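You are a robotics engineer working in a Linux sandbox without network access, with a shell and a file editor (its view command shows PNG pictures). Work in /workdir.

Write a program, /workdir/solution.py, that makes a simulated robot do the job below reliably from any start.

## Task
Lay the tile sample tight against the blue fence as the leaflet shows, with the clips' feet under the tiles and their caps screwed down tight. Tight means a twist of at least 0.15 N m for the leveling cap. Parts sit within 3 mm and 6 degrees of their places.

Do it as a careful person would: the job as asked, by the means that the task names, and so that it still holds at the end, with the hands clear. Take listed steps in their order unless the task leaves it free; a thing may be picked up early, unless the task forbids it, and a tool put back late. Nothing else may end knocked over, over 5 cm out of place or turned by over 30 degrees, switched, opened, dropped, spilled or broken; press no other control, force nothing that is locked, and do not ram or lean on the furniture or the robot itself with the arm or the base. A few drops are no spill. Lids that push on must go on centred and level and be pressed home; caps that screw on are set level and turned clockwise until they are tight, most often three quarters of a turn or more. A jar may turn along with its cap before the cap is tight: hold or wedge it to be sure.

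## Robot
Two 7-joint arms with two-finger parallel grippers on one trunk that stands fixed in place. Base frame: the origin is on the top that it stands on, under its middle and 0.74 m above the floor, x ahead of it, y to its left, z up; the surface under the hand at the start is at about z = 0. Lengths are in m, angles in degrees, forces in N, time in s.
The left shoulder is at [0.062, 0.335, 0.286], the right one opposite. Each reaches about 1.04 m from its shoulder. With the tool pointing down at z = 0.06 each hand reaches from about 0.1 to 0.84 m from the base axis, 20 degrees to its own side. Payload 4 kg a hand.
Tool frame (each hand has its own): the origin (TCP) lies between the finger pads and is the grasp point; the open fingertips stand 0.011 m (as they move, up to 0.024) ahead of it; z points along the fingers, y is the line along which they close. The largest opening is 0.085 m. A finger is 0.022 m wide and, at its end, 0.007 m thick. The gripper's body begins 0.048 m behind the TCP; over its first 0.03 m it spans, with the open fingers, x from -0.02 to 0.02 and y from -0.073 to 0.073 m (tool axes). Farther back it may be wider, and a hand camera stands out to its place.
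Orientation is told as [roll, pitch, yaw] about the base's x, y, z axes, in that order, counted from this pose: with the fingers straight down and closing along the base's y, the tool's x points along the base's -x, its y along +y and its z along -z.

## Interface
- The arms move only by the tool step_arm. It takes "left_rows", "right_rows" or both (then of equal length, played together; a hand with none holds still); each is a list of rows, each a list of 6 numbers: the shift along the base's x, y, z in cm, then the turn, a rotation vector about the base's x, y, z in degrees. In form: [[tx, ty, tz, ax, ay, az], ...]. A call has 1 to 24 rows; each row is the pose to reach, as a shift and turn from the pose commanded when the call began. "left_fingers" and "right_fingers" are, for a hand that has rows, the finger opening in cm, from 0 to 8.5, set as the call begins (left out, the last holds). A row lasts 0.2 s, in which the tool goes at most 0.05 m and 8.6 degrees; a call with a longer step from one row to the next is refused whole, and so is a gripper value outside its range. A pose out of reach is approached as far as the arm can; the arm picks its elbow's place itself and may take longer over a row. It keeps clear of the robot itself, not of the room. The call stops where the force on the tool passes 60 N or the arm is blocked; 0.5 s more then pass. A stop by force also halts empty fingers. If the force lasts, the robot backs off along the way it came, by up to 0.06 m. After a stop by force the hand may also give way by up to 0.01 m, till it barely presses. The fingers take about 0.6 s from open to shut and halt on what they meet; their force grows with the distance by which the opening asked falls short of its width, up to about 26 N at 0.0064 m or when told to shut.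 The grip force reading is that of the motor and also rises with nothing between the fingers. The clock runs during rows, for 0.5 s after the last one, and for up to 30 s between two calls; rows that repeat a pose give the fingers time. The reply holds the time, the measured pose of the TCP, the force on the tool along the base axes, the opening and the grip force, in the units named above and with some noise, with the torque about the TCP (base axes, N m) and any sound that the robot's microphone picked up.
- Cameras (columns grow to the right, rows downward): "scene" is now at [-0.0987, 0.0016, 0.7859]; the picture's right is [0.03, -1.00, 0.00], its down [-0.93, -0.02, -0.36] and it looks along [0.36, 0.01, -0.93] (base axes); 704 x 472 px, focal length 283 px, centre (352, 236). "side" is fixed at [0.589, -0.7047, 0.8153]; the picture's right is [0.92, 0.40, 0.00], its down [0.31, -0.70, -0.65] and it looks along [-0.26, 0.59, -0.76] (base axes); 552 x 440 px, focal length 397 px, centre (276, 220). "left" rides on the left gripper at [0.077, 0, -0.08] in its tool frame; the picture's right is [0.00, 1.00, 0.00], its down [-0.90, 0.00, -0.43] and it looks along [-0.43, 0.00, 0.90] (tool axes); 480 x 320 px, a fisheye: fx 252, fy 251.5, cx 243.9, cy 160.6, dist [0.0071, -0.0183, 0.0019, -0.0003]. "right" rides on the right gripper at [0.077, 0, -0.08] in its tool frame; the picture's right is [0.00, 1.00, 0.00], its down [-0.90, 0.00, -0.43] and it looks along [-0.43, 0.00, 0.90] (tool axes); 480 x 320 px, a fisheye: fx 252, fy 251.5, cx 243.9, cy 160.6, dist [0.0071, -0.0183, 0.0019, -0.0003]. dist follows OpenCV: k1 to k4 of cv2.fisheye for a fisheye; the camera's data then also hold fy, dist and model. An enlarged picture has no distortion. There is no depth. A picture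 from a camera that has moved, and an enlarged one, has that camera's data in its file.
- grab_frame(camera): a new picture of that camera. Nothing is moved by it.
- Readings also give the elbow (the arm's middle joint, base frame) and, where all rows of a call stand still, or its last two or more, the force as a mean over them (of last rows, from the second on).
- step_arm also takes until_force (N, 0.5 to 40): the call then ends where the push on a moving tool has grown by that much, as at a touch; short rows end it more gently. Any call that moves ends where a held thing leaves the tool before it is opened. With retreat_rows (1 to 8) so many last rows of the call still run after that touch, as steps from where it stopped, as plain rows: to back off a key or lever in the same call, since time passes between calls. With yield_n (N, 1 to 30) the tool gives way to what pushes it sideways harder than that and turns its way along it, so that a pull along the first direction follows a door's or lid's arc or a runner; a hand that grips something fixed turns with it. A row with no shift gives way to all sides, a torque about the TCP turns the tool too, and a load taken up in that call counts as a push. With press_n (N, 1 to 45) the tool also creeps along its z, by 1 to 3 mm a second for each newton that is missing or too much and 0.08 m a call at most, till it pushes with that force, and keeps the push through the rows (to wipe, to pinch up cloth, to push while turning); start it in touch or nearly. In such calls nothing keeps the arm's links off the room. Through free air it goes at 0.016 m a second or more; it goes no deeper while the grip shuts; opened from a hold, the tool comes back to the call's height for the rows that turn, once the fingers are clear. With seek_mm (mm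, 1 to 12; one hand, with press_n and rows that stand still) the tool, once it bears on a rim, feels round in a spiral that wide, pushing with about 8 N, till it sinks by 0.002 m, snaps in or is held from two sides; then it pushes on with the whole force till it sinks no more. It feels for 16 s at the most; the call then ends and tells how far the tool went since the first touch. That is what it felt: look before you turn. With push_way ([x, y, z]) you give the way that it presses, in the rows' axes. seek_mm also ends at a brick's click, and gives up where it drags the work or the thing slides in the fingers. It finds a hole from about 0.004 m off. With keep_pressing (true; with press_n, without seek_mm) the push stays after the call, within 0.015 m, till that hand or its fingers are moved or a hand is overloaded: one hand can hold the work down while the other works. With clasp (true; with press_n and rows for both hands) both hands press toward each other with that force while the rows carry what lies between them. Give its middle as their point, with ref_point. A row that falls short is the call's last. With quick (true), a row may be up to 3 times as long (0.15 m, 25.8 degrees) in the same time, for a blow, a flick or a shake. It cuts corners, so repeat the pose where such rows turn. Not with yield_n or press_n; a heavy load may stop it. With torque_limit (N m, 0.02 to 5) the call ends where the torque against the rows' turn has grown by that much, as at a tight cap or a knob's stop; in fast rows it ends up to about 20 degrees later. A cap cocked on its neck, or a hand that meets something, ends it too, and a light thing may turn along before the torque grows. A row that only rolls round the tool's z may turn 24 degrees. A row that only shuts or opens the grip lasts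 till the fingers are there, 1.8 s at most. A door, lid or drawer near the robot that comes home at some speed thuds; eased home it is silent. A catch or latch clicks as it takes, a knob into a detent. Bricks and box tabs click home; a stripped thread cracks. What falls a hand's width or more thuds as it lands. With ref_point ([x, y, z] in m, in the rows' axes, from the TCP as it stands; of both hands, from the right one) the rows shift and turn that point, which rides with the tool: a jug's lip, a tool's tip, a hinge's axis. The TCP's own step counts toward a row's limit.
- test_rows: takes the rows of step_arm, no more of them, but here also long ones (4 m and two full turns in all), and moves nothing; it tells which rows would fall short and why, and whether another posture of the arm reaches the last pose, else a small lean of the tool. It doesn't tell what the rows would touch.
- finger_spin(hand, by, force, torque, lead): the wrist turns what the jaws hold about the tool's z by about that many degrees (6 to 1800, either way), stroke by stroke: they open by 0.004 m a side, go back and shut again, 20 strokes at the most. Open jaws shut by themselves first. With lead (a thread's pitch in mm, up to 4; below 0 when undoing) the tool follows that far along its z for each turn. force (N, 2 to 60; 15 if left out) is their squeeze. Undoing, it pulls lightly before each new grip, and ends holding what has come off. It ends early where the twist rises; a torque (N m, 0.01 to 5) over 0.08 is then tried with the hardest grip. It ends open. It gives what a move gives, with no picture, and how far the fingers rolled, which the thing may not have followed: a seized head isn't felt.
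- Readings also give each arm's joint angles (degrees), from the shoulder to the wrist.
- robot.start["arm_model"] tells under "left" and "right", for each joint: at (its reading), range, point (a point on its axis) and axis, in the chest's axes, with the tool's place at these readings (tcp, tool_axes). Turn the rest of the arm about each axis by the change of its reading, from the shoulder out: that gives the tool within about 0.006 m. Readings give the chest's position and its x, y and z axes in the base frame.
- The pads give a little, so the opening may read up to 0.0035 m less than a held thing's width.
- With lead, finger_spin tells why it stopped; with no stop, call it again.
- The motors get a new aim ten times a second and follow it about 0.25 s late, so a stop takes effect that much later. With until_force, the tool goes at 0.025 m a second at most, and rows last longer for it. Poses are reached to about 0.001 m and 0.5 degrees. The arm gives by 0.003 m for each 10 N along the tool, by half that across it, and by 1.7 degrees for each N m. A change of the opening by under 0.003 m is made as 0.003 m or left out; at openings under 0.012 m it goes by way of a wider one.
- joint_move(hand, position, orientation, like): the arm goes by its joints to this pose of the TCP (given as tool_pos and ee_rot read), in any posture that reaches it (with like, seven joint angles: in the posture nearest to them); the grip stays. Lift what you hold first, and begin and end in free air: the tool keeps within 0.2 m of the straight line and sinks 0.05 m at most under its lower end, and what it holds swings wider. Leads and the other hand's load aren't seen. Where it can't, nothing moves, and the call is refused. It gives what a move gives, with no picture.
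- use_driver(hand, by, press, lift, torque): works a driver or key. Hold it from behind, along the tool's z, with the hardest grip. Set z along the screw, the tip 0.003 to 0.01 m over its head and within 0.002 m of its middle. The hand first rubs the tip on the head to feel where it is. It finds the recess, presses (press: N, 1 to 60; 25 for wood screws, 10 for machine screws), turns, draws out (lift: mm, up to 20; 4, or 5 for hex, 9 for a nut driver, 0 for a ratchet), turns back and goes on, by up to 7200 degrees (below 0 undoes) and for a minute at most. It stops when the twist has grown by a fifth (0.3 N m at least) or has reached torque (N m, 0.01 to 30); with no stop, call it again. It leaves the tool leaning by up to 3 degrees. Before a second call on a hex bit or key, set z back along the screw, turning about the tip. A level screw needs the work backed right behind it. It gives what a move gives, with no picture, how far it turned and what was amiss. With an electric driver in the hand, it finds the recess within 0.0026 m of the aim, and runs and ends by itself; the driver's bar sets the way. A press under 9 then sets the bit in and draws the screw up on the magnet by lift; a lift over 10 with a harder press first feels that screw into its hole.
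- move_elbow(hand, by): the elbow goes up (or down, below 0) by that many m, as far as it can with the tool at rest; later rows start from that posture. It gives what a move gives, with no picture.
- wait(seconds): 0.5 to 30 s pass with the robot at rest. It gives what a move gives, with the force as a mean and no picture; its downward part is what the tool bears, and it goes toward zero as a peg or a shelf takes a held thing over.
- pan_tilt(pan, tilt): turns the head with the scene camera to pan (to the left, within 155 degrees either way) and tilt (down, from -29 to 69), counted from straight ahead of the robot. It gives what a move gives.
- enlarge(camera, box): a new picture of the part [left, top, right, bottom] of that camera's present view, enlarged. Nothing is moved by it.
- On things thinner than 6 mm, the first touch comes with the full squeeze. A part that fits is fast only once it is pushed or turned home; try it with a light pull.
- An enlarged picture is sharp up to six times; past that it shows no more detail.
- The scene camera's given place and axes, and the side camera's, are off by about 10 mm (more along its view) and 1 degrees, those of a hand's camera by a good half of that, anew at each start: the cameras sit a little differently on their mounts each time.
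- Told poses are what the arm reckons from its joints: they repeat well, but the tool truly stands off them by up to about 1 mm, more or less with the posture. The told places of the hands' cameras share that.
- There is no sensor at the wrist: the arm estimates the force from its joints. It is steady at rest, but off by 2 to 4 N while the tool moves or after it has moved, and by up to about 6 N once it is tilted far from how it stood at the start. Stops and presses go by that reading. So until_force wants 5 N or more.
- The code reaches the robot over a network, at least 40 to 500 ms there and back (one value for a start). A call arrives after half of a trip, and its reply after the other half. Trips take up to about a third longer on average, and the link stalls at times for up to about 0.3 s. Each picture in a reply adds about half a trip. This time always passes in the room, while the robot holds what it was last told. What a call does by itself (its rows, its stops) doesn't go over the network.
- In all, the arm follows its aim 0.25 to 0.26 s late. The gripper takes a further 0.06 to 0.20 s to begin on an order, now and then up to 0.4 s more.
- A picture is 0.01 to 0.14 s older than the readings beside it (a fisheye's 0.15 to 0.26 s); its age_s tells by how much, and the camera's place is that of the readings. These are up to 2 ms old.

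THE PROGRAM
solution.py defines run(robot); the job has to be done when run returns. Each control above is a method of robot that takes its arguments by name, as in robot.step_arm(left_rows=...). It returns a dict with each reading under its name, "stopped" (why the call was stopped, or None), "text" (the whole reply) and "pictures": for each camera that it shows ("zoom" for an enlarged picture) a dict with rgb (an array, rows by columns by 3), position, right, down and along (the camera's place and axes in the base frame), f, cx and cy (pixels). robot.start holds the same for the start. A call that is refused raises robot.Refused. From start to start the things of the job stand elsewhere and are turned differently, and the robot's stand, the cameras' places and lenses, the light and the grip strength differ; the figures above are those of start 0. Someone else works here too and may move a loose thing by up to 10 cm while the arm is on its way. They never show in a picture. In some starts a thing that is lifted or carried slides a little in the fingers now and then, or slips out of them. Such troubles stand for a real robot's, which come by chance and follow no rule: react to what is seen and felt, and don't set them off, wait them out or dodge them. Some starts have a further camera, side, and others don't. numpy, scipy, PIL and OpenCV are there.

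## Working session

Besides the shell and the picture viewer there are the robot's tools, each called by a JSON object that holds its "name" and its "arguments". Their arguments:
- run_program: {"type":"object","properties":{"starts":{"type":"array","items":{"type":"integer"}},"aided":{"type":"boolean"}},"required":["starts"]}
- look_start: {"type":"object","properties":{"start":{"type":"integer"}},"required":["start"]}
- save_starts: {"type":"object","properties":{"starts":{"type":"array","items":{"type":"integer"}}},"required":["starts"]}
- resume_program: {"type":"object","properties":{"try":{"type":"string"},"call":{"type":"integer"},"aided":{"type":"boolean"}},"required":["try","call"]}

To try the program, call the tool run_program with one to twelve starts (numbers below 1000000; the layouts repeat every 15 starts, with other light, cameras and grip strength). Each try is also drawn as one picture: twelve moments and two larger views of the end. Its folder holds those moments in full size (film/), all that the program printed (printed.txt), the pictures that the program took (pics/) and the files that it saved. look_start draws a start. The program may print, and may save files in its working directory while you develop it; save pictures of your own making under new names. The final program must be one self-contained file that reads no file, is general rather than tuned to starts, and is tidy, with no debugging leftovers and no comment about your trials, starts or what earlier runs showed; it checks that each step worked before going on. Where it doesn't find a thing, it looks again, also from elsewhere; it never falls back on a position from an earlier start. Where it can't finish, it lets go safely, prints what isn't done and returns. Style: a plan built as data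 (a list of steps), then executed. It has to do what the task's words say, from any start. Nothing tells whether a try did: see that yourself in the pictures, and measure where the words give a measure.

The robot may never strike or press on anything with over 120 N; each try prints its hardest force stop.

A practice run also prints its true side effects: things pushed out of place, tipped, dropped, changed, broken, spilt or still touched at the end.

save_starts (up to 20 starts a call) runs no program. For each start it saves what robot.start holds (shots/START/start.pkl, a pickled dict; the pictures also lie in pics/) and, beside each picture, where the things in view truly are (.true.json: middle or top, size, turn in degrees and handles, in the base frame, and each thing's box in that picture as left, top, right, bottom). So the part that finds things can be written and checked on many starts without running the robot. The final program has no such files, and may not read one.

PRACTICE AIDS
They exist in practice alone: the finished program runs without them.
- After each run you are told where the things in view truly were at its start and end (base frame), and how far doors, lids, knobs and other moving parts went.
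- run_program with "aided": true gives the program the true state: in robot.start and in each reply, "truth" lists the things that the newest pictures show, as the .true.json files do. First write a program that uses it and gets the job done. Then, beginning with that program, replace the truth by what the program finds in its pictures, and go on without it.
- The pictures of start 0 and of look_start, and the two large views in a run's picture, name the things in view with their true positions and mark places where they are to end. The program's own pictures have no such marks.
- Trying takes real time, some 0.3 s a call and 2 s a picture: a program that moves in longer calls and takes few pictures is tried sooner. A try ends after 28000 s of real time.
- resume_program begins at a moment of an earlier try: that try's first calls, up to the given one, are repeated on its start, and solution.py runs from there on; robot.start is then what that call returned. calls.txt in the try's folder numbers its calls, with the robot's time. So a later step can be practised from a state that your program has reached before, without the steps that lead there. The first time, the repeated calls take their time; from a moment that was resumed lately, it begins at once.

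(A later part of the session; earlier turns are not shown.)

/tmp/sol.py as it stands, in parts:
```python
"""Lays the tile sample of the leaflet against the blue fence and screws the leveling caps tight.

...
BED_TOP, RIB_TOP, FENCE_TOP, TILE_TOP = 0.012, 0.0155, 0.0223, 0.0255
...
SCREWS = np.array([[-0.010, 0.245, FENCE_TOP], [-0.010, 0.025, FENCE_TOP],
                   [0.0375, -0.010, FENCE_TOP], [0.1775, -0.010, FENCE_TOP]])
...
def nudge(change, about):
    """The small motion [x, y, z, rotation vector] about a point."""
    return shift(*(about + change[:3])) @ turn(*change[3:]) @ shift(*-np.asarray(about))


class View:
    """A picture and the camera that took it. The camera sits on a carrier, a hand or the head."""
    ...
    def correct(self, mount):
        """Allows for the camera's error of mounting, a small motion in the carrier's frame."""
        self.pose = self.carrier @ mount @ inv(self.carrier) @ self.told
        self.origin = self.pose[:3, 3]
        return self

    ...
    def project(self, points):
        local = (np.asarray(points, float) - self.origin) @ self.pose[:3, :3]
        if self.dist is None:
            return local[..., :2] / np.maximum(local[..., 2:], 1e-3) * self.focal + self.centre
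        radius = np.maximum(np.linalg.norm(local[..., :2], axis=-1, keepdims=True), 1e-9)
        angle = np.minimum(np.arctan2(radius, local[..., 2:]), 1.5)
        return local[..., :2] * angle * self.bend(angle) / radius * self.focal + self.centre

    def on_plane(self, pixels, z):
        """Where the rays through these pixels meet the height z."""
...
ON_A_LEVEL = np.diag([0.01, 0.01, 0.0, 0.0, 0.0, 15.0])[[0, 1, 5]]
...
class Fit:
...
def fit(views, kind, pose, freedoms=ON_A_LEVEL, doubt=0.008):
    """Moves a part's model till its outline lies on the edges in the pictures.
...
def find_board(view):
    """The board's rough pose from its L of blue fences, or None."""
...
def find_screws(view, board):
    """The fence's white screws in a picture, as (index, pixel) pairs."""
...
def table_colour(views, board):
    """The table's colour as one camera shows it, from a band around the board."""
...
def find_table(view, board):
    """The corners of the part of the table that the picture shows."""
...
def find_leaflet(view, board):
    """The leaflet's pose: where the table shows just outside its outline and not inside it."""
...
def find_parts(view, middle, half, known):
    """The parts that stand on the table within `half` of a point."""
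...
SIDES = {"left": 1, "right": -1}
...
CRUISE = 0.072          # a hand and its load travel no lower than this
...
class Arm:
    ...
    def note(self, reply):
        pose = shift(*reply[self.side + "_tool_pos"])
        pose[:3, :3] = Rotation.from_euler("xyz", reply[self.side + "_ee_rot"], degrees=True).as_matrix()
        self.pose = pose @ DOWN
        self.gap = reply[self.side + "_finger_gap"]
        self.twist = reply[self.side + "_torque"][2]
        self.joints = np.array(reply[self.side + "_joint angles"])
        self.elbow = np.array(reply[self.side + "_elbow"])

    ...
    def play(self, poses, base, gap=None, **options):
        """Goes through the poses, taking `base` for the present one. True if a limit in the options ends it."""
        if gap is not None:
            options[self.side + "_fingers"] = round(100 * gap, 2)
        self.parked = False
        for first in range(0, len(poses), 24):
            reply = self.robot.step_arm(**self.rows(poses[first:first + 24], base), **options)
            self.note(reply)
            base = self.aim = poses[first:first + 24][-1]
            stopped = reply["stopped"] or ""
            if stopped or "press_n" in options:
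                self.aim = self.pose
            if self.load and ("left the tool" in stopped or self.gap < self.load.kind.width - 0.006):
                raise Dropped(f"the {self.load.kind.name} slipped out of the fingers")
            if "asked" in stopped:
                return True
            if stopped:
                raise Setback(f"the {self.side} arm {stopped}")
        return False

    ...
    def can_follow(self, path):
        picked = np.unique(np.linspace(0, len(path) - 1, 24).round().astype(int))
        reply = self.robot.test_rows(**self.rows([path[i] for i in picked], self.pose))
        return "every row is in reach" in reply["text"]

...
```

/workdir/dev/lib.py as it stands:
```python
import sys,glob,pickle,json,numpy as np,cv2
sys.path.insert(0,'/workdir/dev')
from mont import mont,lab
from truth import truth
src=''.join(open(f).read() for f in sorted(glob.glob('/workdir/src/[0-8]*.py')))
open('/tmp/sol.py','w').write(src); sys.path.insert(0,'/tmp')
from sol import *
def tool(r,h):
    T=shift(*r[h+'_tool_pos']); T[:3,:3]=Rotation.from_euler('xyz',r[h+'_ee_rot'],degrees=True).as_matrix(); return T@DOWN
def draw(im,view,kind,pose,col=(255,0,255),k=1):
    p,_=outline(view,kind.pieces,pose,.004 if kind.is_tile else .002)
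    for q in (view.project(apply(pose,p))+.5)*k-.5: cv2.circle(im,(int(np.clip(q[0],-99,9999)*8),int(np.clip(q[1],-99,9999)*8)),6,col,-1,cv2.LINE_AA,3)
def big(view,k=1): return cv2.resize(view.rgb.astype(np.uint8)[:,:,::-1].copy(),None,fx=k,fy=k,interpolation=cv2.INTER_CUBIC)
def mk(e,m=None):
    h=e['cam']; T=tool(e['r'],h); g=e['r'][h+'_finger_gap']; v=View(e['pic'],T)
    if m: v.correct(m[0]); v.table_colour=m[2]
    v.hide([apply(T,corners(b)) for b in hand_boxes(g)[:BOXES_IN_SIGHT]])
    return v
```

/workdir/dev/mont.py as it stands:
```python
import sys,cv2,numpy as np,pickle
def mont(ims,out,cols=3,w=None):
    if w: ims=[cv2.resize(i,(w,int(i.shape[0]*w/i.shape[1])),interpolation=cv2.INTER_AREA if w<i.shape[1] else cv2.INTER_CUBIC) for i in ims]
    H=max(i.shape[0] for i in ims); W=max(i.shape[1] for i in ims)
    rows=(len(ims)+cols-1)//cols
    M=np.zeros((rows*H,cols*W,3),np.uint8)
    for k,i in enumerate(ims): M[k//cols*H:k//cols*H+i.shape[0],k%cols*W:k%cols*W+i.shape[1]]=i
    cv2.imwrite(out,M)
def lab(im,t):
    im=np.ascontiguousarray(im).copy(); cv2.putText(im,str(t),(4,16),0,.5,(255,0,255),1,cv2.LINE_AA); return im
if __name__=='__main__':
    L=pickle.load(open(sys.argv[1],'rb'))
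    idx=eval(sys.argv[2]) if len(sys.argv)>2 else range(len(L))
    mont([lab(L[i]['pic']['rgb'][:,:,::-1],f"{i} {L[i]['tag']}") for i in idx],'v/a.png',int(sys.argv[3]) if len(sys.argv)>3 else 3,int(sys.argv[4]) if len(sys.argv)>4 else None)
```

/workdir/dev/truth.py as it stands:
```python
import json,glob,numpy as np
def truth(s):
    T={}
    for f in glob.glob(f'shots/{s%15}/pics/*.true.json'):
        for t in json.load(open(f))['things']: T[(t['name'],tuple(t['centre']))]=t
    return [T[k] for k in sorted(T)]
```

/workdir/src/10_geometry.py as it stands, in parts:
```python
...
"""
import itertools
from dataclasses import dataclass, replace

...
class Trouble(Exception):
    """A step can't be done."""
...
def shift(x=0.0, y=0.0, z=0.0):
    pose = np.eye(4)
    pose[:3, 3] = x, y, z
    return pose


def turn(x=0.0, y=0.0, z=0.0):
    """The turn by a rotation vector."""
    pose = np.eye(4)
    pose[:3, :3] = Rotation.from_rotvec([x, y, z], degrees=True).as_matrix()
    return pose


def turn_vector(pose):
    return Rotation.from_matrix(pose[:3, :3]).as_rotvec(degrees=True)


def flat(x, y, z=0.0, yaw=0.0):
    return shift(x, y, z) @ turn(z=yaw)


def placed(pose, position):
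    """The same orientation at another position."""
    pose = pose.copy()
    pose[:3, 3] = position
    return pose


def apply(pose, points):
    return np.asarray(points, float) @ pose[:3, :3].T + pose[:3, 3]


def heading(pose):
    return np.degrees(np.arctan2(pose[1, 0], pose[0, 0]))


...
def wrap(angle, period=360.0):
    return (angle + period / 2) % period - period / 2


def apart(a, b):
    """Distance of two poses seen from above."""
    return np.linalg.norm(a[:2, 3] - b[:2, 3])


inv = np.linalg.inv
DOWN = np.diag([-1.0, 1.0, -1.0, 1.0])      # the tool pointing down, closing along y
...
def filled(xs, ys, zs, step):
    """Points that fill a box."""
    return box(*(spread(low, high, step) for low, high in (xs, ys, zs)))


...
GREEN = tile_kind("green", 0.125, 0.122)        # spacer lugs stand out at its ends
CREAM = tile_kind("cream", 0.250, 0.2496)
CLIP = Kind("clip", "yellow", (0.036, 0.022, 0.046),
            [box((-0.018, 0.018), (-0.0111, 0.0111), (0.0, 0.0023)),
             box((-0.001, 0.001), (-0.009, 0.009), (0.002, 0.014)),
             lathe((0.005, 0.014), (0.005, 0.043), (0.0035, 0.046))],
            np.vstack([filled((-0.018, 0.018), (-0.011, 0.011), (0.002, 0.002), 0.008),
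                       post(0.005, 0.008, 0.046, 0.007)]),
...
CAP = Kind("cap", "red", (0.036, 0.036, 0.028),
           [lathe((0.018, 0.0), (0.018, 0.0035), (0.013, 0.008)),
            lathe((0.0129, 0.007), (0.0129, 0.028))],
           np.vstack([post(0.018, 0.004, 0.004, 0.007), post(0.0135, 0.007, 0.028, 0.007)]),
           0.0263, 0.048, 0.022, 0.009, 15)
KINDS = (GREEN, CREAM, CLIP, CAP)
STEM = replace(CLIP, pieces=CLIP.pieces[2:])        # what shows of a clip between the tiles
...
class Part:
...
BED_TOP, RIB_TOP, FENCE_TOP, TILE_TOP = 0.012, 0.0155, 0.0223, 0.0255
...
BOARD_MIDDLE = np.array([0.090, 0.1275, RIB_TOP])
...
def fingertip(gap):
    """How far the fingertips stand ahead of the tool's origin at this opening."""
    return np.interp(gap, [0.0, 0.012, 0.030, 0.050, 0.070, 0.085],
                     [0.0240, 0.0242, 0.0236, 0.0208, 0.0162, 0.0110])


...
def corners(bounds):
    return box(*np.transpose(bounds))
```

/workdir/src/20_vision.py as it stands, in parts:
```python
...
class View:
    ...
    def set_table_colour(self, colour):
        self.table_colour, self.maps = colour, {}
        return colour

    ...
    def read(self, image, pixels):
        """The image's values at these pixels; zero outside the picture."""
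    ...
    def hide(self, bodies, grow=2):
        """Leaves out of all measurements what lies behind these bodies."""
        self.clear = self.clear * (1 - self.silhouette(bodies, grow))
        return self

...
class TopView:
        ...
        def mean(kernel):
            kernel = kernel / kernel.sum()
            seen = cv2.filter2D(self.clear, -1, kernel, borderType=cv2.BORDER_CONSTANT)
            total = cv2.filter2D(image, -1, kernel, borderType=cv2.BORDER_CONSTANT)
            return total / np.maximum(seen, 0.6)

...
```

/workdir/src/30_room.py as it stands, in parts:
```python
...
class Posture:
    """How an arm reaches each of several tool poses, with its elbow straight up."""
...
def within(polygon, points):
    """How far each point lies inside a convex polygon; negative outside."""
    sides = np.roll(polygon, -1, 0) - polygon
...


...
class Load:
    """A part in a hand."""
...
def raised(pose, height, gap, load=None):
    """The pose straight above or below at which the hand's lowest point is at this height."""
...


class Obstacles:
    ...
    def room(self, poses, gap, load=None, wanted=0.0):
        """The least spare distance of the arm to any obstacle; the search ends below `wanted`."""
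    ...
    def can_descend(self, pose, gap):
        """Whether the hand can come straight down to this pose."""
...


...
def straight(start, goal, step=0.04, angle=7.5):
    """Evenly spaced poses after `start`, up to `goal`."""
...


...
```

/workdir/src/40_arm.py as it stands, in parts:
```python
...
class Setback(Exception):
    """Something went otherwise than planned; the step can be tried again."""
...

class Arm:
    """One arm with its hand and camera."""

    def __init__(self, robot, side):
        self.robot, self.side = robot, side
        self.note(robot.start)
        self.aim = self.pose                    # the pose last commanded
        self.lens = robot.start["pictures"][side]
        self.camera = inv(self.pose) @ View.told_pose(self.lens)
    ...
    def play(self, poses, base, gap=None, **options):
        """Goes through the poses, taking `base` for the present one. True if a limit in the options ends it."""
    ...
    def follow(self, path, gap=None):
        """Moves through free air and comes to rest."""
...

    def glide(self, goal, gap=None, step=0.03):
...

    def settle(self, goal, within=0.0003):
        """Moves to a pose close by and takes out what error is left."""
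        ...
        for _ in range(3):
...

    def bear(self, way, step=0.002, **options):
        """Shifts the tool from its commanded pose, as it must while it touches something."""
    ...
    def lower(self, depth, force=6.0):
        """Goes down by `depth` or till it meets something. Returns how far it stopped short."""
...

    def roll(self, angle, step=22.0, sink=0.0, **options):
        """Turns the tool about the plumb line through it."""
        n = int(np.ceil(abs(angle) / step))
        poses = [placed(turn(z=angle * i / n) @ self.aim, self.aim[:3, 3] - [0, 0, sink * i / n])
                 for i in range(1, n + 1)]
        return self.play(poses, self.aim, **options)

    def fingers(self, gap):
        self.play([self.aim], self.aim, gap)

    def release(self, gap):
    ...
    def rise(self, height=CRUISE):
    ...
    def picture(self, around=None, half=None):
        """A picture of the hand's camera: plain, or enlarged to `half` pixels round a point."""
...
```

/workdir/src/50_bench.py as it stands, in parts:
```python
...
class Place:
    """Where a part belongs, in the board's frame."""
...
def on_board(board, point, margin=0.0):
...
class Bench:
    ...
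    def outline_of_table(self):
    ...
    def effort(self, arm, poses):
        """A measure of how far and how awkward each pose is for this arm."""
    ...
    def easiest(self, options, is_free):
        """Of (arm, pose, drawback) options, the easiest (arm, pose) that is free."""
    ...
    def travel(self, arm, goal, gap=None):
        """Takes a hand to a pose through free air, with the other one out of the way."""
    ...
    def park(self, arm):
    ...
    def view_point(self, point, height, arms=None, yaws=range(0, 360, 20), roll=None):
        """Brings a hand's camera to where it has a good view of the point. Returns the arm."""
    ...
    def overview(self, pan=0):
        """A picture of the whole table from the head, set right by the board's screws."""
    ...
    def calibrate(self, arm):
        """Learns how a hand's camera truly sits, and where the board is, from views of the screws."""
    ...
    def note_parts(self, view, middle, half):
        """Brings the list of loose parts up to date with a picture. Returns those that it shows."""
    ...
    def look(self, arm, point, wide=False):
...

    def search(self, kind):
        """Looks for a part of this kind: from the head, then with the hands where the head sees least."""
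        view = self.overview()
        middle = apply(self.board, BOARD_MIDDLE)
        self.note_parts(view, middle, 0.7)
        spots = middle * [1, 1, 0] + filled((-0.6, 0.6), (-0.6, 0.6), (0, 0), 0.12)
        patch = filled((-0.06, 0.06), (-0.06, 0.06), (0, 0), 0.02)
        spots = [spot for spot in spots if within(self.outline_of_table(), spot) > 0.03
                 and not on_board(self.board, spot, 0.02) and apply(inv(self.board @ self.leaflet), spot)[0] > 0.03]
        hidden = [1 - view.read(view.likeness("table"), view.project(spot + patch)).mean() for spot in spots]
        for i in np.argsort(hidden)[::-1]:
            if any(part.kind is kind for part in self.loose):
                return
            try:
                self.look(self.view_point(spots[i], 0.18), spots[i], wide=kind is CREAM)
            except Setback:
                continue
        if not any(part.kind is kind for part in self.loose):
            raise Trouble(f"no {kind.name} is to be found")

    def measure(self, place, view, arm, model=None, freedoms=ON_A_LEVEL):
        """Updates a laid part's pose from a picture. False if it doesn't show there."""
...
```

```bash
cd /workdir && cat > src/60_handling.py <<'EOF'


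# --------------------------------------------------------------------------- taking and carrying

THREAD_START = 0.035        # the height of a cap's underside where its thread takes
PITCH = 0.0025
STROKE = 230.0              # one turn of the wrist on a cap
CLIP_RUN = 0.024            # a clip is set down this far out from its place


@dataclass(eq=False)
class Grip:
    """A way to hold a part that stands upright."""
    pose: np.ndarray        # of the tool, in the part's frame
    opening: float
    drawback: float
    tilt: float


def grip_pose(kind, yaw, tilt, offset=0.0):
    """The tool's pose that brings the pads onto the part, leaning about the line of closing."""
    tip, pose = fingertip(kind.width), turn(y=tilt) @ DOWN
    pad = apply(pose, filled((-0.011, 0.011), (0, 0), (tip - 0.037, tip), 0.002))
    z = max(kind.grip_height - pad[:, 2].mean(), kind.collar - pad[:, 2].min())
    touching = pad[pad[:, 2] + z < kind.size[2]]
    return turn(z=yaw) @ shift(offset - touching[:, 0].mean(), 0, z) @ pose


def grips_on(kind):
    tilts = (0, 12, -12, 24, -24, 34, -34, 44, -44)
    if kind.is_tile:
        ways = itertools.product((90, -90), tilts, (0, 0.015, -0.015, 0.03, -0.03), (0, 0.009))
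    else:
        ways = itertools.product(range(0, 360, 15), tilts, [0], (0, 0.009))
    return [Grip(grip_pose(kind, yaw, tilt, offset), kind.opening - narrower,
                 (tilt / 25) ** 2 + abs(tilt) / 40 + 30 * abs(offset) + 50 * narrower
                 + 0.4 * abs(np.sin(np.radians(yaw))) * (kind is CLIP), tilt)
            for yaw, tilt, offset, narrower in ways]


GRIPS = {kind: grips_on(kind) for kind in KINDS}


def letting_go(kind):
    """The opening that lets a part go."""
    return kind.width + (0.007 if kind.is_tile else 0.011)


def landings(place):
    """Where a part may be set down on its way to its place, as (pose on the board, drawback) pairs."""
    if place.kind is CAP:
        return [(flat(place.x, place.y, THREAD_START, yaw), 0.0) for yaw in range(0, 360, 15)]
    offsets = [(CLIP_RUN, 0.0)] if place.kind is CLIP else [(x, 0.004) for x in (0.016, 0.023, 0.030, 0.036)]
    return [(shift(x, y) @ place.pose @ turn(z=yaw), 5 * x) for x, y in offsets for yaw in (0, 180)]


def circling(pose, axis, angle, step=22.0, sink=0.0):
    """The poses that turn the tool round the plumb line through a point."""
    n = int(np.ceil(abs(angle) / step))
    return [shift(*axis[:2], -sink * i / n) @ turn(z=angle * i / n) @ shift(*-axis[:2]) @ pose for i in range(1, n + 1)]


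def stroke_strain(side, poses):
    """How far each pose is from having the wrist wound up for a clockwise stroke."""
    return abs(Posture(side, poses).joints[:, 6] + SIDES[side] * STROKE / 2) / 20


@dataclass
class Grasp:
    arm: Arm
    part: Part
    grip: Grip
    direct: bool            # whether the part can go to its place in this grip

    @property
    def pose(self):
        return self.part.pose @ self.grip.pose

    def above(self, height):
        return raised(self.pose, height, self.grip.opening)


class Handler(Bench):
    """Takes parts from the table and carries them."""

    def landing_costs(self, arm, place, grips):
        """For each tool pose on the part (rows), the cost of each landing (columns)."""
        poses, drawbacks = zip(*landings(place))
        tools = arm.board @ np.array(poses)[None] @ np.array(grips)[:, None]
        costs = Posture(arm.side, tools).strain + (stroke_strain(arm.side, tools) if place.kind is CAP else 0)
        return costs.reshape(len(grips), -1) + drawbacks

    def landing(self, arm, place, grip):
        """The part's best free landing in this grip, or None."""
        costs = self.landing_costs(arm, place, [grip])[0]
        obstacles, gap = self.obstacles(arm), letting_go(place.kind)
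        for i in np.argsort(costs)[:min(8, np.isfinite(costs).sum())]:
            pose = arm.board @ landings(place)[i][0]
            if place.kind is CAP:
                free = self.can_screw(arm, place, pose @ grip)
            else:
                run = shift(*(arm.board @ place.pose - pose)[:3, 3] * (place.kind is CLIP))
                free = obstacles.can_descend(pose @ grip, gap) and obstacles.room([run @ pose @ grip], gap) >= 0
            if free:
                return pose
        return None

    def can_screw(self, arm, place, pose):
        """Whether the hand can come down on a cap in this pose and make a whole stroke from it."""
        obstacles, gap = self.obstacles(arm, [place, Place(CLIP, place.x, place.y, BED_TOP)]), letting_go(CAP)
        path = circling(pose, apply(arm.board, place.pose[:3, 3]), -STROKE)
        posture = Posture(arm.side, path)
        return (posture.possible.all() and abs(np.diff(posture.joints[:, 6])).max() < 60
                and obstacles.can_descend(pose, gap) and obstacles.room(path, gap) >= 0)

    def choose(self, place):
        """The easiest way to take one of the loose parts that fit this place."""
        grips, options = GRIPS[place.kind], []
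        poses, drawbacks = np.array([g.pose for g in grips]), np.array([g.drawback for g in grips])
        upright = np.array([abs(g.tilt) <= (12 if place.kind is CAP else 24) for g in grips])
        for arm in self.arms:
            onward = np.where(upright, self.landing_costs(arm, place, poses).min(1), np.inf)
            for part in (p for p in self.loose if p.kind is place.kind):
                costs = self.effort(arm, part.pose @ poses) + drawbacks
                options += [(cost, Grasp(arm, part, grip, direct))
                            for direct, extra in ((True, onward), (False, 3.5))
                            for cost, grip in zip(costs + extra, grips) if np.isfinite(cost)]
        obstacles = functools.cache(lambda arm, part: self.obstacles(arm, [part]))
        can_land = functools.cache(lambda arm, grip: self.landing(arm, place, grip.pose) is not None)
        for _, grasp in sorted(options, key=lambda option: option[0]):
            if (obstacles(grasp.arm, grasp.part).can_descend(grasp.pose, grasp.grip.opening)
                    and (not grasp.direct or can_land(grasp.arm, grasp.grip))):
                return grasp
        return None

    def approach(self, place):
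        """Brings a hand over a part for this place, and returns the grasp that its camera confirms."""
        seen, looker = [], None
        for _ in range(10):
            grasp = self.choose(place)
            if grasp is None:
                self.search(place.kind, lambda: self.choose(place) is not None)
                continue
            arm, part, hover = grasp.arm, grasp.part, grasp.above(CRUISE + 0.012)
            if (arm is looker and part in seen and apart(arm.pose, hover) < 0.03
                    and np.linalg.norm(turn_vector(hover @ inv(arm.pose))) < 35):
                return grasp
            self.travel(arm, hover, grasp.grip.opening)
            seen, looker = self.look(arm, part.middle, wide=part.kind is CREAM), arm
            if part not in seen:
                seen = self.look(self.view_point(part.middle, 0.19, [arm]), part.middle, wide=part.kind is CREAM)
                if part not in seen and part in self.loose:
                    self.loose.remove(part)
        raise Setback(f"no {place.kind.name} stays in sight")

    def take(self, grasp):
        arm, part, kind = grasp.arm, grasp.part, grasp.part.kind
        hover, clear = grasp.above(CRUISE + 0.012), kind.size[2] + 0.006
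        arm.follow(straight(arm.pose, hover) + straight(hover, grasp.above(clear), 0.02), grasp.grip.opening)
        result = fit([arm.close_view(part)], kind, part.pose, doubt=0.004)
        if result.agreement < 0.6 or apart(result.pose, part.pose) > 0.005:
            raise Setback(f"the {kind.name} is no longer where it was")
        if kind is not CAP:
            part.pose = result.pose
        else:
            part.pose = placed(part.pose, result.pose[:3, 3])
        arm.settle(grasp.above(clear), within=0.0005)
        if arm.lower(arm.pose[2, 3] - grasp.pose[2, 3]) > 0.003:
            raise Setback(f"the fingers met something beside the {kind.name}")
        grip = inv(part.pose) @ arm.pose
        arm.fingers(0)
        if abs(arm.gap - kind.width) > 0.003:
            raise Setback(f"the fingers didn't close on the {kind.name}")
        arm.load = Load(kind, placed(grip, grip[:3, 3] - grip[:3, 1] * (grip[:3, 1] @ grip[:3, 3])))
        self.loose.remove(part)
        arm.rise()

    def fetch(self, place):
        """Takes a part in a grip that can bring it to this place. Returns the arm and the landing."""
        for _ in range(3):
            grasp = self.approach(place)
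            self.take(grasp)
            landing = self.landing(grasp.arm, place, grasp.arm.load.grip) if grasp.direct else None
            if landing is not None:
                return grasp.arm, landing
            self.put_aside(grasp.arm, place)
        raise Setback(f"no grip brings the {place.kind.name} to its place")

    def carry(self, arm, pose, aside=0.0):
        """Carries the load to above a pose and measures how it lies in the hand. Returns the picture."""
        load = arm.load
        hover = raised(pose @ load.grip, CRUISE, arm.gap, load)
        self.travel(arm, shift(*-aside * hover[:3, 0] * [1, 1, 0]) @ hover)
        held = Part(load.kind, arm.pose @ inv(load.grip))
        view = arm.close_view(held)
        x, y, z = view.carrier[:3, :3].T
        freedoms = [np.r_[0.004 * x, 0, 0, 0], np.r_[0.0003 * y, 0, 0, 0], np.r_[0.003 * z, 0, 0, 0], np.r_[0, 0, 0, 4 * y]]
        freedoms += [np.r_[0, 0, 0, 8 * held.pose[:3, 2]]] * (load.kind is CLIP)
        result = fit([view], load.kind, held.pose, np.array(freedoms), doubt=0.006)
        if result.agreement < 0.6:
            raise Setback(f"the {load.kind.name} lies askew in the hand")
        load.grip = inv(result.pose) @ view.carrier
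        return view

    def set_down(self, arm, pose, clearance):
        """Lowers the load to a pose from `clearance` above it. Returns how much higher it came to rest."""
        arm.settle(shift(z=clearance) @ pose @ arm.load.grip)
        return arm.lower(clearance + 0.001) - 0.001

    def free_spot(self, arm, place):
        """A pose on the table for the load, from which a plain grip takes it to its place."""
        kind, grip = arm.load.kind, arm.load.grip
        points = np.array([p for p in filled((0.08, 0.60), (-0.52, 0.52), (0, 0), 0.04)
                           if within(self.outline_of_table(), p) > 0.04 + kind.size[1] / 2
                           and not on_board(self.board, p, 0.03)])
        spots = np.array([flat(*p, yaw) for p in points for yaw in range(0, 360, 30)])
        plain = [g for g in GRIPS[kind] if g.drawback < 0.01][::12 if kind is CAP else 1]
        takers = [(other, g) for other in self.arms for g in plain if self.landing(other, place, g.pose) is not None]
        onward = np.array([Posture(other.side, spots @ g.pose).strain + 0.3 * (other is not arm) for other, g in takers])
        costs = self.effort(arm, spots @ grip) + onward.min(0, initial=9.0)
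        obstacles = {other: self.obstacles(other) for other in self.arms}
        for i in np.argsort(costs)[:np.isfinite(costs).sum()]:
            cloud = apply(spots[i], kind.cloud)
            if (obstacles[arm].tree.query(cloud)[0].min() > 0.025
                    and not any(on_board(self.board, p, 0.015) for p in apply(spots[i], corners(kind.bounds)))
                    and obstacles[arm].can_descend(spots[i] @ grip, kind.opening)
                    and (not takers or any(obstacles[other].can_descend(spots[i] @ g.pose, g.opening + 0.01)
                                           for other, g in takers))):
                return spots[i]
        raise Trouble(f"there is no free spot for the {kind.name}")

    def put_aside(self, arm, place):
        """Sets the load down on a free spot of the table."""
        kind = arm.load.kind
        spot = self.free_spot(arm, place)
        with contextlib.suppress(Askew):
            self.carry(arm, spot)
        self.set_down(arm, spot, 0.015)
        arm.release(kind.opening)
        self.loose.append(Part(kind, spot))
        arm.rise()
EOF
cat > src/70_job.py <<'EOF'


# -------------------------------------------------------------------------------------- the job

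FINGER_HALF_WIDTH = 0.011
SEATED = 0.001              # a tile counts as tight against its neighbours within this
TOLERANCE = 0.0025
TIGHT = 0.22                # N m


class Job(Handler):
    """The steps of the job. Each of them may be tried again after a setback."""

    def survey(self):
        for pan in (0, 25, -25):
            with contextlib.suppress(Setback):
                self.overview(pan)
                break
        else:
            raise Trouble("the board is not to be found")
        for arm in self.arms:
            if arm.board is None:
                self.calibrate(arm)
        self.note_parts(self.overview(pan), apply(self.board, BOARD_MIDDLE), 0.7)

    # Tiles

    def tiles(self):
        return [place for place in self.laid if place.kind.is_tile]

    def misfit(self, place):
        """How far a laid part's farthest corner is out from its place, along x and along y."""
        ends = corners(place.kind.bounds)[:, :2] * place.kind.is_tile
        pose = self.laid[place]
        straight_on = pose @ turn(z=wrap(heading(pose), 180) - heading(pose))
        ends = np.c_[ends, np.zeros(len(ends))]
        return (apply(straight_on, ends) - apply(place.pose, ends))[:, :2].max(0)

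    def lay_tile(self, place):
        if place not in self.laid:
            arm, landing = self.fetch(place)
            self.carry(arm, landing)
            if not self.obstacles(arm).can_descend(landing @ arm.load.grip, arm.gap):
                raise Askew(f"the {place.kind.name} has slid too far in the hand")
            if self.set_down(arm, landing, 0.014) > 0.004:
                raise Setback(f"the {place.kind.name} came to rest on something")
            arm.release(letting_go(place.kind))
            self.laid[place] = inv(arm.board) @ landing
            arm.rise()
        else:
            self.inspect_tiles([place])
        self.seat([place])

    def push(self, place, axis):
        """Pushes a tile toward the back fence (axis 0) or the side fence (1), with the fingers' sides."""
        gap, overshoot = ((WIDE_OPEN, 0.002), (0.020, 0.003))[axis]
        start = np.r_[self.laid[place][:2, 3], RIB_TOP + 0.003 + fingertip(gap)]
        start[axis] = apply(self.laid[place], corners(place.kind.bounds))[:, axis].max() + FINGER_HALF_WIDTH + 0.006
        end = place.pose[axis, 3] + place.kind.size[axis] / 2 + FINGER_HALF_WIDTH - overshoot
        options = [(arm, arm.board @ flat(*start, yaw + 90 * axis) @ DOWN, 0) for arm in self.arms for yaw in (0, 180)]
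        arm, pose = self.easiest(options, lambda obstacles, pose: obstacles.can_descend(pose, gap))
        self.travel(arm, shift(z=0.012) @ pose, gap)
        if arm.lower(arm.pose[2, 3] - pose[2, 3]) > 0.003:
            raise Setback(f"the fingers came down on the {place.kind.name}")
        way = arm.board[:3, axis]
        arm.bear(way * (end - apply(inv(arm.board), arm.pose[:3, 3])[axis]), 0.003, until_force=20)
        arm.bear(way * 0.005, 0.005)
        self.laid[place] = placed(turn(z=heading(self.laid[place]) - wrap(heading(self.laid[place]), 180)),
                                  np.where(np.arange(3) == axis, place.pose[:3, 3], self.laid[place][:3, 3]))

    def inspect_tiles(self, places):
        middle = np.mean([self.laid[place][:3, 3] for place in places], axis=0)
        height = 0.10 if len(places) == 1 else 0.15
        for attempt in range(3):
            arm = self.view_point(apply(self.board, middle), height + 0.03 * attempt,
                                  yaws=heading(self.board) + np.array([0, 180]))
            view = arm.picture()
            view.hide([apply(arm.board @ pose, place.kind.pieces[-1][::3]) for place, pose in self.laid.items()
                       if not place.kind.is_tile], grow=4)
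            places = [place for place in places if not self.measure(place, view, arm)]
            if not places:
                return
        raise Setback(f"the {places[0].kind.name} doesn't show where it was laid")

    def seat(self, places):
        """Pushes tiles into the fence's corner till they lie tight. Their poses must be up to date."""
        for attempt in range(4):
            limit = SEATED + 0.0003 * attempt
            last_row = [tile for tile in self.tiles() if tile.x == max(t.x for t in self.tiles())]
            out = [place for place in places if self.misfit(place)[0] > limit]
            pushes = [(tile, 0) for tile in last_row if tile in out or any(p not in last_row for p in out)]
            for row in sorted({place.x for place in places if self.misfit(place)[1] > limit}):
                pushes.append((max((tile for tile in self.tiles() if tile.x == row), key=lambda t: t.y), 1))
            if not pushes:
                return
            for tile, axis in pushes:
                self.push(tile, axis)
            self.inspect_tiles(places)
        if any(self.misfit(place).max() > TOLERANCE for place in places):
            raise Setback("the tiles don't come to lie tight against the fence")

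    def true_up(self):
        self.inspect_tiles(self.tiles())
        self.seat(self.tiles())

    # Clips

    def set_clip(self, place):
        arm, landing = self.fetch(place)
        self.carry(arm, landing)
        for offset in (0, 0.0009, -0.0009, 0.0018, -0.0018):
            pose = shift(*arm.board[:3, 1] * offset) @ landing
            if self.set_down(arm, pose, 0.007 if offset else 0.016) < (RIB_TOP - BED_TOP) / 2:
                break
            arm.bear([0, 0, 0.004], 0.004)
        else:
            raise Setback("the clip's foot doesn't drop into its channel")
        arm.bear([0, 0, 0.0005])
        arm.release(letting_go(CLIP))       # so that it stands flat
        self.laid[place] = inv(arm.board) @ pose
        arm.fingers(0)
        arm.bear(arm.board[:3, 0] * (0.0005 - CLIP_RUN), 0.003, until_force=15)
        arm.fingers(letting_go(CLIP))
        self.laid[place] = place.pose
        arm.rise()
        view = arm.close_view(Part(CLIP, arm.board @ place.pose))
        if not self.measure(place, view, arm, STEM) or abs(self.misfit(place)).max() > TOLERANCE:
            raise Trouble("the clip's foot didn't go under the tile")

    # Caps

    def put_on_cap(self, place):
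        clip = Place(CLIP, place.x, place.y, BED_TOP)
        arm, landing = self.fetch(place)
        for _ in range(3):
            view = self.carry(arm, landing, aside=0.03)
            if not self.measure(clip, view, arm, STEM, ON_A_LEVEL[:2] / 5):
                raise Setback("the clip's stem doesn't show")
            landing = placed(landing, [*apply(arm.board, self.laid[clip][:3, 3])[:2], THREAD_START])
            clearance = BED_TOP + CLIP.size[2] + 0.004 - THREAD_START
            arm.glide(raised(landing @ arm.load.grip, CRUISE, arm.gap, arm.load))
            if self.set_down(arm, landing, clearance) < 0.005:
                break
            arm.rise()
        else:
            raise Setback("the cap doesn't go over the stem")
        axis, grip_height = landing[:3, 3], (landing @ arm.load.grip)[2, 3] - THREAD_START
        self.laid[place] = inv(arm.board) @ landing
        arm.load = None
        arm.play([arm.aim] * 4, arm.aim, press_n=5)
        top = arm.pose[2, 3]
        for stroke in range(10):
            start = arm.aim
            if top - start[2, 3] < PITCH and stroke < 5:
                arm.play(circling(start, axis, -STROKE), start, press_n=5)
            elif top - start[2, 3] < PITCH:
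                raise Trouble("the cap's thread doesn't take")
            else:
                arm.play(circling(start, axis, -STROKE, sink=PITCH * STROKE / 360), start)
            arm.fingers(letting_go(CAP))
            height = THREAD_START - (top - arm.pose[2, 3])
            self.laid[place] = placed(self.laid[place], [*self.laid[place][:2, 3], height])
            if height < TILE_TOP + 0.0028:
                break
            arm.follow(circling(arm.pose, axis, STROKE))
            arm.fingers(0)
        arm.rise()

    def tighten(self, place):
        self.true_up()
        point = apply(self.board, self.laid[place][:3, 3])
        options = []
        for arm in self.arms:
            poses = [arm.board @ self.laid[place] @ grip_pose(CAP, yaw, 0) for yaw in range(0, 360, 10)]
            options += [(arm, pose, strain) for pose, strain in zip(poses, stroke_strain(arm.side, poses))]
        arm, pose = self.easiest(options, lambda obstacles, pose: self.can_screw(self.arm_of(obstacles), place, pose))
        self.travel(arm, raised(pose, CRUISE + 0.012, letting_go(CAP)), letting_go(CAP))
        grip = inv(arm.board @ self.laid[place]) @ pose
        view = arm.close_view(Part(CAP, arm.board @ self.laid[place]))
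        if not self.measure(place, view, arm, CAP, np.diag([0.003, 0.003, 0.001, 0, 0, 0])[:3]):
            raise Setback("the cap doesn't show on its stem")
        pose = arm.board @ self.laid[place] @ grip
        axis = apply(arm.board, self.laid[place][:3, 3])
        arm.settle(shift(z=0.026) @ pose)
        if arm.lower(0.026) > 0.003:
            raise Setback("the fingers came down on the cap")
        for _ in range(8):
            arm.fingers(0)
            start = arm.aim
            path = circling(start, axis, -STROKE, 5.0, PITCH * STROKE / 360)
            if arm.play(path, start, torque_limit=TIGHT):
                print("   torque stop", round(wrap(heading(arm.pose) - heading(start))), arm.twist)
                for i in range(3):
                    arm.play(circling(arm.aim, axis, -2.0), arm.aim)
                    print("     more", arm.twist)
                break
            arm.fingers(letting_go(CAP))
            arm.follow(circling(arm.pose, axis, STROKE))
        else:
            raise Trouble("the cap doesn't get tight")
        arm.fingers(letting_go(CAP))
        print("     open", arm.twist)
        self.laid[place] = placed(self.laid[place], [*self.laid[place][:2, 3], TILE_TOP])
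        arm.rise()

    def arm_of(self, obstacles):
        return next(arm for arm in self.arms if arm.side == obstacles.side)

    def finish(self):
        self.true_up()
        for arm in self.arms:
            self.park(arm)

    # Setbacks

    def recover(self, place):
        """Leaves both hands empty and off the work."""
        for arm in self.arms:
            if arm.load and arm.gap < arm.load.kind.width - 0.006:
                arm.load = None
            if arm.load:
                arm.rise()
                self.put_aside(arm, place)
            elif not arm.parked:
                arm.aim = arm.pose
                arm.fingers(min(0.085, arm.gap + 0.01))
                arm.rise()


@dataclass
class Step:
    text: str
    action: object
    place: Place = None


ROWS, JOINTS, CHANNELS = (0.025, 0.077, 0.129), (0.051, 0.103), (0.0625, 0.1875)
CAPS = [Place(CAP, x, y, TILE_TOP) for x in JOINTS for y in CHANNELS]
PLAN = [
    Step("look over the table", Job.survey),
    *(Step("lay a green tile against the fence", Job.lay_tile, Place(GREEN, ROWS[0], y, RIB_TOP)) for y in CHANNELS),
    *(Step("slide a clip under the first row", Job.set_clip, Place(CLIP, JOINTS[0], y, BED_TOP)) for y in CHANNELS),
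    Step("lay the cream tile", Job.lay_tile, Place(CREAM, ROWS[1], 0.125, RIB_TOP)),
    *(Step("slide a clip under the cream tile", Job.set_clip, Place(CLIP, JOINTS[1], y, BED_TOP)) for y in CHANNELS),
    *(Step("lay a green tile in the last row", Job.lay_tile, Place(GREEN, ROWS[2], y, RIB_TOP)) for y in CHANNELS),
    *(Step("put on a cap and run it down", Job.put_on_cap, place) for place in CAPS),
    *(Step("screw a cap tight", Job.tighten, place) for place in CAPS),
    Step("check the sample and clear the hands", Job.finish),
]
EOF
cat > src/80_run.py <<'EOF'


def carry_out(job, step, tries=5):
    """Does a step, trying again after each setback."""
    for _ in range(tries):
        try:
            return step.action(job, *[step.place] * (step.place is not None))
        except Setback as setback:
            print(f"{step.text}: {setback}")
            job.recover(step.place)
    raise Trouble("it went wrong too often")


def run(robot):
    job = Job(robot)
    for number, step in enumerate(PLAN):
        try:
            carry_out(job, step)
        except (Trouble, Setback, robot.Refused) as trouble:
            print(f"Could not {step.text}: {trouble}.")
            print("Not done: " + "; ".join(left.text for left in PLAN[number:]) + ".")
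            return
    print("The sample is laid and its caps are tight.")
EOF
python3 - <<'EOF'
p='/workdir/src/10_geometry.py'; s=open(p).read()
s=s.replace("import itertools\n","import contextlib\nimport functools\nimport itertools\n")
open(p,'w').write(s)
p='/workdir/src/40_arm.py'; s=open(p).read()
s=s.replace('''class Arm:''','''class Askew(Setback):
    """The part has slid in the hand."""


class Arm:''')
old=s[s.index("    def roll(self"):s.index("    def fingers(self")]
s=s.replace(old,"")
s+='''
    def close_view(self, part):
        """A picture that shows a part near the fingers as large as it can."""
        if part.kind is GREEN:
            return self.picture()
        return self.picture(part.middle, 240 if part.kind is CREAM else 105)
'''
open(p,'w').write(s)
p='/workdir/src/60_handling.py'; s=open(p).read()
s=s.replace('raise Setback(f"the {load.kind.name} lies askew','raise Askew(f"the {load.kind.name} lies askew')
open(p,'w').write(s)
p='/workdir/src/50_bench.py'; s=open(p).read()
s=s.replace('''    def search(self, kind):
        """Looks for a part of this kind: from the head, then with the hands where the head sees least."""''','''    def search(self, kind, enough):
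        """Looks for parts till there are enough: from the head, then with the hands where it sees least."""''')
s=s.replace('''            if any(part.kind is kind for part in self.loose):
                return
''','''            if enough():
                return
''').replace('''        if not any(part.kind is kind for part in self.loose):
            raise Trouble(f"no {kind.name} is to be found")''','''        if not enough():
            raise Trouble(f"no {kind.name} is to be found where a hand can take it")''')
open(p,'w').write(s)
EOF
cat > dev/t.py <<'EOF'
from lib import *
for h in SIDES:
    P=[flat(.3,0,.06,y)@DOWN for y in (0,-10)]
    print(h,Posture(h,P).joints[:,6])
for k in KINDS: print(k.name,[(g.tilt,g.pose[:3,3].round(4).tolist()) for g in GRIPS[k] if g.opening==k.opening][:45:5 if k.is_tile else 1][:9])
EOF
python3 dev/t.py
```

```text
left [126.02737339 136.02737339]
right [126.02737339 116.02737339]
green tile [(0, [0.0, 0.0, 0.0224]), (12, [0.0, 0.0024, 0.0242]), (-12, [-0.0, -0.0024, 0.0242]), (24, [0.0, 0.004, 0.025]), (-24, [-0.0, -0.004, 0.025]), (34, [0.0, 0.0049, 0.0249]), (-34, [-0.0, -0.0049, 0.0249]), (44, [0.0, 0.0067, 0.0241]), (-44, [-0.0, -0.0067, 0.0241])]
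cream tile [(0, [0.0, 0.0, 0.0224]), (12, [0.0, 0.0024, 0.0242]), (-12, [-0.0, -0.0024, 0.0242]), (24, [0.0, 0.004, 0.025]), (-24, [-0.0, -0.004, 0.025]), (34, [0.0, 0.0049, 0.0249]), (-34, [-0.0, -0.0049, 0.0249]), (44, [0.0, 0.0067, 0.0241]), (-44, [-0.0, -0.0067, 0.0241])]
clip [(0, [0.0, 0.0, 0.0417]), (12, [0.0018, 0.0, 0.0419]), (-12, [-0.0018, 0.0, 0.0419]), (24, [0.0036, 0.0, 0.0425]), (-24, [-0.0036, 0.0, 0.0425]), (34, [0.0046, 0.0, 0.0422]), (-34, [-0.0046, 0.0, 0.0422]), (44, [0.0051, 0.0, 0.041]), (-44, [-0.0051, 0.0, 0.041])]
cap [(0, [0.0, 0.0, 0.0327]), (12, [0.0028, 0.0, 0.0345]), (-12, [-0.0028, 0.0, 0.0345]), (24, [0.0054, 0.0, 0.0351]), (-24, [-0.0054, 0.0, 0.0351]), (34, [0.0072, 0.0, 0.0348]), (-34, [-0.0072, 0.0, 0.0348]), (44, [0.0084, 0.0, 0.0337]), (-44, [-0.0084, 0.0, 0.0337])]
```

```bash
cd /workdir && cat > dev/boards.py <<'EOF'
from lib import *
KN={'short green floor tile':GREEN,'long cream floor tile':CREAM,'leveling clip':CLIP,'leveling cap':CAP}
out={}
for s in range(15):
    d=pickle.load(open(f'shots/{s}/start.pkl','rb'))
    v=View(d['pictures']['scene'],np.eye(4))
    b=find_board(v); v.set_table_colour(table_colour([v],b))
    ps=[p for p in find_parts(v,apply(b,BOARD_MIDDLE),0.65,[]) if p.kind is not CREAM]
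    pairs=[]
    for p in ps:
        t=min((t for t in truth(s) if KN.get(t['name']) is p.kind),key=lambda t:np.linalg.norm(np.array(t['centre'][:2])-p.pose[:2,3]))
        pairs.append((v.project(p.middle),np.array(t['centre'])))
    o=v.origin.copy()
    x=least_squares(lambda x:np.r_[np.concatenate([v.correct(nudge(x*np.r_[[.01]*3,[1]*3],o)).project(c)-px for px,c in pairs])*3,x],np.zeros(6),loss='soft_l1').x
    v.correct(nudge(x*np.r_[[.01]*3,[1]*3],o))
    b=find_board(v); sc=find_screws(v,b)
    if len(sc)>1:
        y=least_squares(lambda y:np.concatenate([(v.on_plane(px,FENCE_TOP)-apply(b@flat(y[0],y[1],0,y[2]),SCREWS[i]))[:2] for i,px in sc]),np.zeros(3)).x
        b=b@flat(y[0],y[1],0,y[2])
    tb=find_table(v,b); lf=find_leaflet(v,b)
    out[s]=(b,apply(inv(b),np.c_[tb,np.zeros(len(tb))]),inv(b)@lf)
    print(s,len(sc),b[:2,3].round(3),round(heading(b),1),(inv(b)@lf)[:2,3].round(3),round(heading(inv(b)@lf)))
pickle.dump(out,open('dev/boards.pkl','wb'))
EOF
python3 dev/boards.py
cat > dev/fake.py <<'EOF'
from lib import *
import sol,time,traceback
KN={'short green floor tile':GREEN,'long cream floor tile':CREAM,'leveling clip':CLIP,'leveling cap':CAP}
BOARDS=pickle.load(open('dev/boards.pkl','rb'))
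class Fake:
    class Refused(Exception): pass
    def __init__(s,n):
        s.start=pickle.load(open(f'shots/{n}/start.pkl','rb')); s.T={h:tool(s.start,h) for h in SIDES}; s.g={h:.085 for h in SIDES}; s.t=0; s.calls=0; s.width=0; s.jm=0
    def reply(s):
        r={'stopped':None,'text':'every row is in reach'}
        for h in SIDES:
            P=Posture(h,s.T[h]); r[h+'_tool_pos']=s.T[h][:3,3].tolist(); r[h+'_ee_rot']=Rotation.from_matrix((s.T[h]@DOWN)[:3,:3]).as_euler('xyz',degrees=True)
            r[h+'_finger_gap']=s.g[h]; r[h+'_torque']=[0,0,0]; r[h+'_joint angles']=P.joints[0]; r[h+'_elbow']=P.elbows[0]
        s.calls+=1; s.t+=.3
        return r
    def step_arm(s,**k):
        for h in SIDES:
            if h+'_rows' in k:
                rows=np.array(k[h+'_rows']); assert len(rows)<=24
                Ts=[s.T[h]]+[placed(turn(*r[3:])@s.T[h],s.T[h][:3,3]+r[:3]/100) for r in rows]
                for a,b in zip(Ts,Ts[1:]):
                    w=turn_vector(inv(a)@b); dd=np.linalg.norm((a-b)[:3,3])
                    assert dd<=.05 and (np.linalg.norm(w)<=8.6 or (np.linalg.norm(w[:2])<.5 and abs(w[2])<=24 and dd<.002)),(dd,w)
                if not Posture(h,Ts[1:]).possible.all(): print('   impossible row',h,Posture(h,Ts[1:]).joints[~Posture(h,Ts[1:]).possible][0].round())
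                s.T[h]=Ts[-1]; s.t+=.2*len(rows)+.5
                if 'press_n' in k and len(rows)>6: s.T[h]=shift(z=-.0016)@s.T[h]
                if h+'_fingers' in k: s.g[h]=k[h+'_fingers']/100 or s.width
        r=s.reply()
        if 'torque_limit' in k: r['stopped']='asked'
        return r
    def test_rows(s,**k): return s.reply()
    def move_elbow(s,**k): return s.reply()
    def joint_move(s,hand,position,orientation,like):
        s.T[hand]=tool({hand+'_tool_pos':position,hand+'_ee_rot':orientation},hand); s.jm+=1; s.t+=14; return s.reply()
class V:
    def __init__(s,arm): s.carrier=arm.pose
    def hide(s,*a,**k): pass
Arm.picture=lambda a,*x:V(a)
sol.fit=lambda views,kind,pose,*a,**k:Fit(pose,1,1)
sol.print=lambda *a:None
class J(Job):
    def survey(s):
        for a in s.arms: s.park(a)
        s.board,s.table,s.leaflet=BOARDS[s.n]
        for a in s.arms:
            for spot,h,roll in CALIBRATION_VIEWS: s.view_point(apply(s.board,spot),h,[a],roll=roll)
            a.board=s.board
        s.loose=[Part(KN[t['name']],flat(*t['centre'][:2],0,t['yaw']+90)) for t in truth(s.n) if t['name'] in KN]
    def look(s,arm,p,wide=False): return list(s.loose)
    def search(s,k,e): raise Trouble('no grasp '+k.name)
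    def take(s,g):
        s.robot.width=g.part.kind.width
        s.notes.append(f"{g.arm.side[0].upper()}{g.part.kind.name[:2]}{g.grip.tilt or ''}{'' if g.direct else '*'}"); super().take(g)
for n in eval(sys.argv[1]):
    r=Fake(n); j=J(r); j.n=n; j.notes=[]; t0=time.time()
    try:
        for st in PLAN:
            f=getattr(J,st.action.__name__); f(j,*[st.place]*(st.place is not None))
    except Exception as e:
        print('FAIL',st.text,repr(e)); 
        if not isinstance(e,(Trouble,Setback)): traceback.print_exc()
    print(n,len(j.loose),' '.join(j.notes),'| sim',round(r.t),'calls',r.calls,'jm',r.jm,'cpu',round(time.time()-t0),flush=True)
EOF
python3 dev/fake.py "[0]"
```

```text
0 0 [0.385 0.073] 180.0 [-0.085  0.167] 3
1 0 [0.385 0.272] 180.0 [-0.108  0.155] 4
2 0 [0.534 0.202] 135.0 [-0.079  0.113] -4
3 2 [ 0.389 -0.125] 179.9 [-0.108  0.149] -6
4 0 [0.385 0.073] 180.0 [-0.085  0.149] -14
5 0 [0.385 0.173] 180.0 [-0.097  0.101] 12
6 0 [0.534 0.202] 135.0 [-0.132  0.125] -4
7 0 [0.385 0.272] 180.0 [-0.091  0.167] 14
8 2 [0.388 0.275] 179.6 [-0.126  0.041] 3
9 2 [0.389 0.176] -179.9 [-0.091  0.227] 12
10 0 [0.534 0.207] 135.0 [-0.12   0.161] -11
11 0 [0.385 0.173] 180.0 [-0.138  0.059] -6
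12 0 [0.385 0.173] 180.0 [-0.108  0.113] -6
13 0 [0.534 0.202] 135.0 [-0.091  0.131] 5
14 0 [0.385 0.272] 180.0 [-0.097  0.083] -4
   impossible row right [ 11.   2.   0.  99.  -0.  80. 169.]
FAIL put on a cap and run it down AssertionError((np.float64(0.0010036398756526322), array([4.34723880e+00, 1.28127854e-05, 2.04521876e+01])))
0 1 Rgr Rgr Rcl Rcl Lcr Lcl Lcl Lgr Rgr Lca Lca Lca-12 | sim 617 calls 328 jm 1 cpu 5Traceback (most recent call last):
  File "/workdir/dev/fake.py", line 58, in <module>
    f=getattr(J,st.action.__name__); f(j,*[st.place]*(st.place is not None))
                                     ~^^^^^^^^^^^^^^^^^^^^^^^^^^^^^^^^^^^^^^
  File "/tmp/sol.py", line 1634, in put_on_cap
    arm.play(circling(start, axis, -STROKE), start, press_n=5)
    ~~~~~~~~^^^^^^^^^^^^^^^^^^^^^^^^^^^^^^^^^^^^^^^^^^^^^^^^^^
  File "/tmp/sol.py", line 932, in play
    reply = self.robot.step_arm(**self.rows(poses[first:first + 24], base), **options)
  File "/workdir/dev/fake.py", line 23, in step_arm
    assert dd<=.05 and (np.linalg.norm(w)<=8.6 or (np.linalg.norm(w[:2])<.5 and abs(w[2])<=24 and dd<.002)),(dd,w)
           ^^^^^^^^^^^^^^^^^^^^^^^^^^^^^^^^^^^^^^^^^^^^^^^^^^^^^^^^^^^^^^^^^^^^^^^^^^^^^^^^^^^^^^^^^^^^^^^^
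AssertionError: (np.float64(0.0010036398756526322), array([4.34723880e+00, 1.28127854e-05, 2.04521876e+01]))
```

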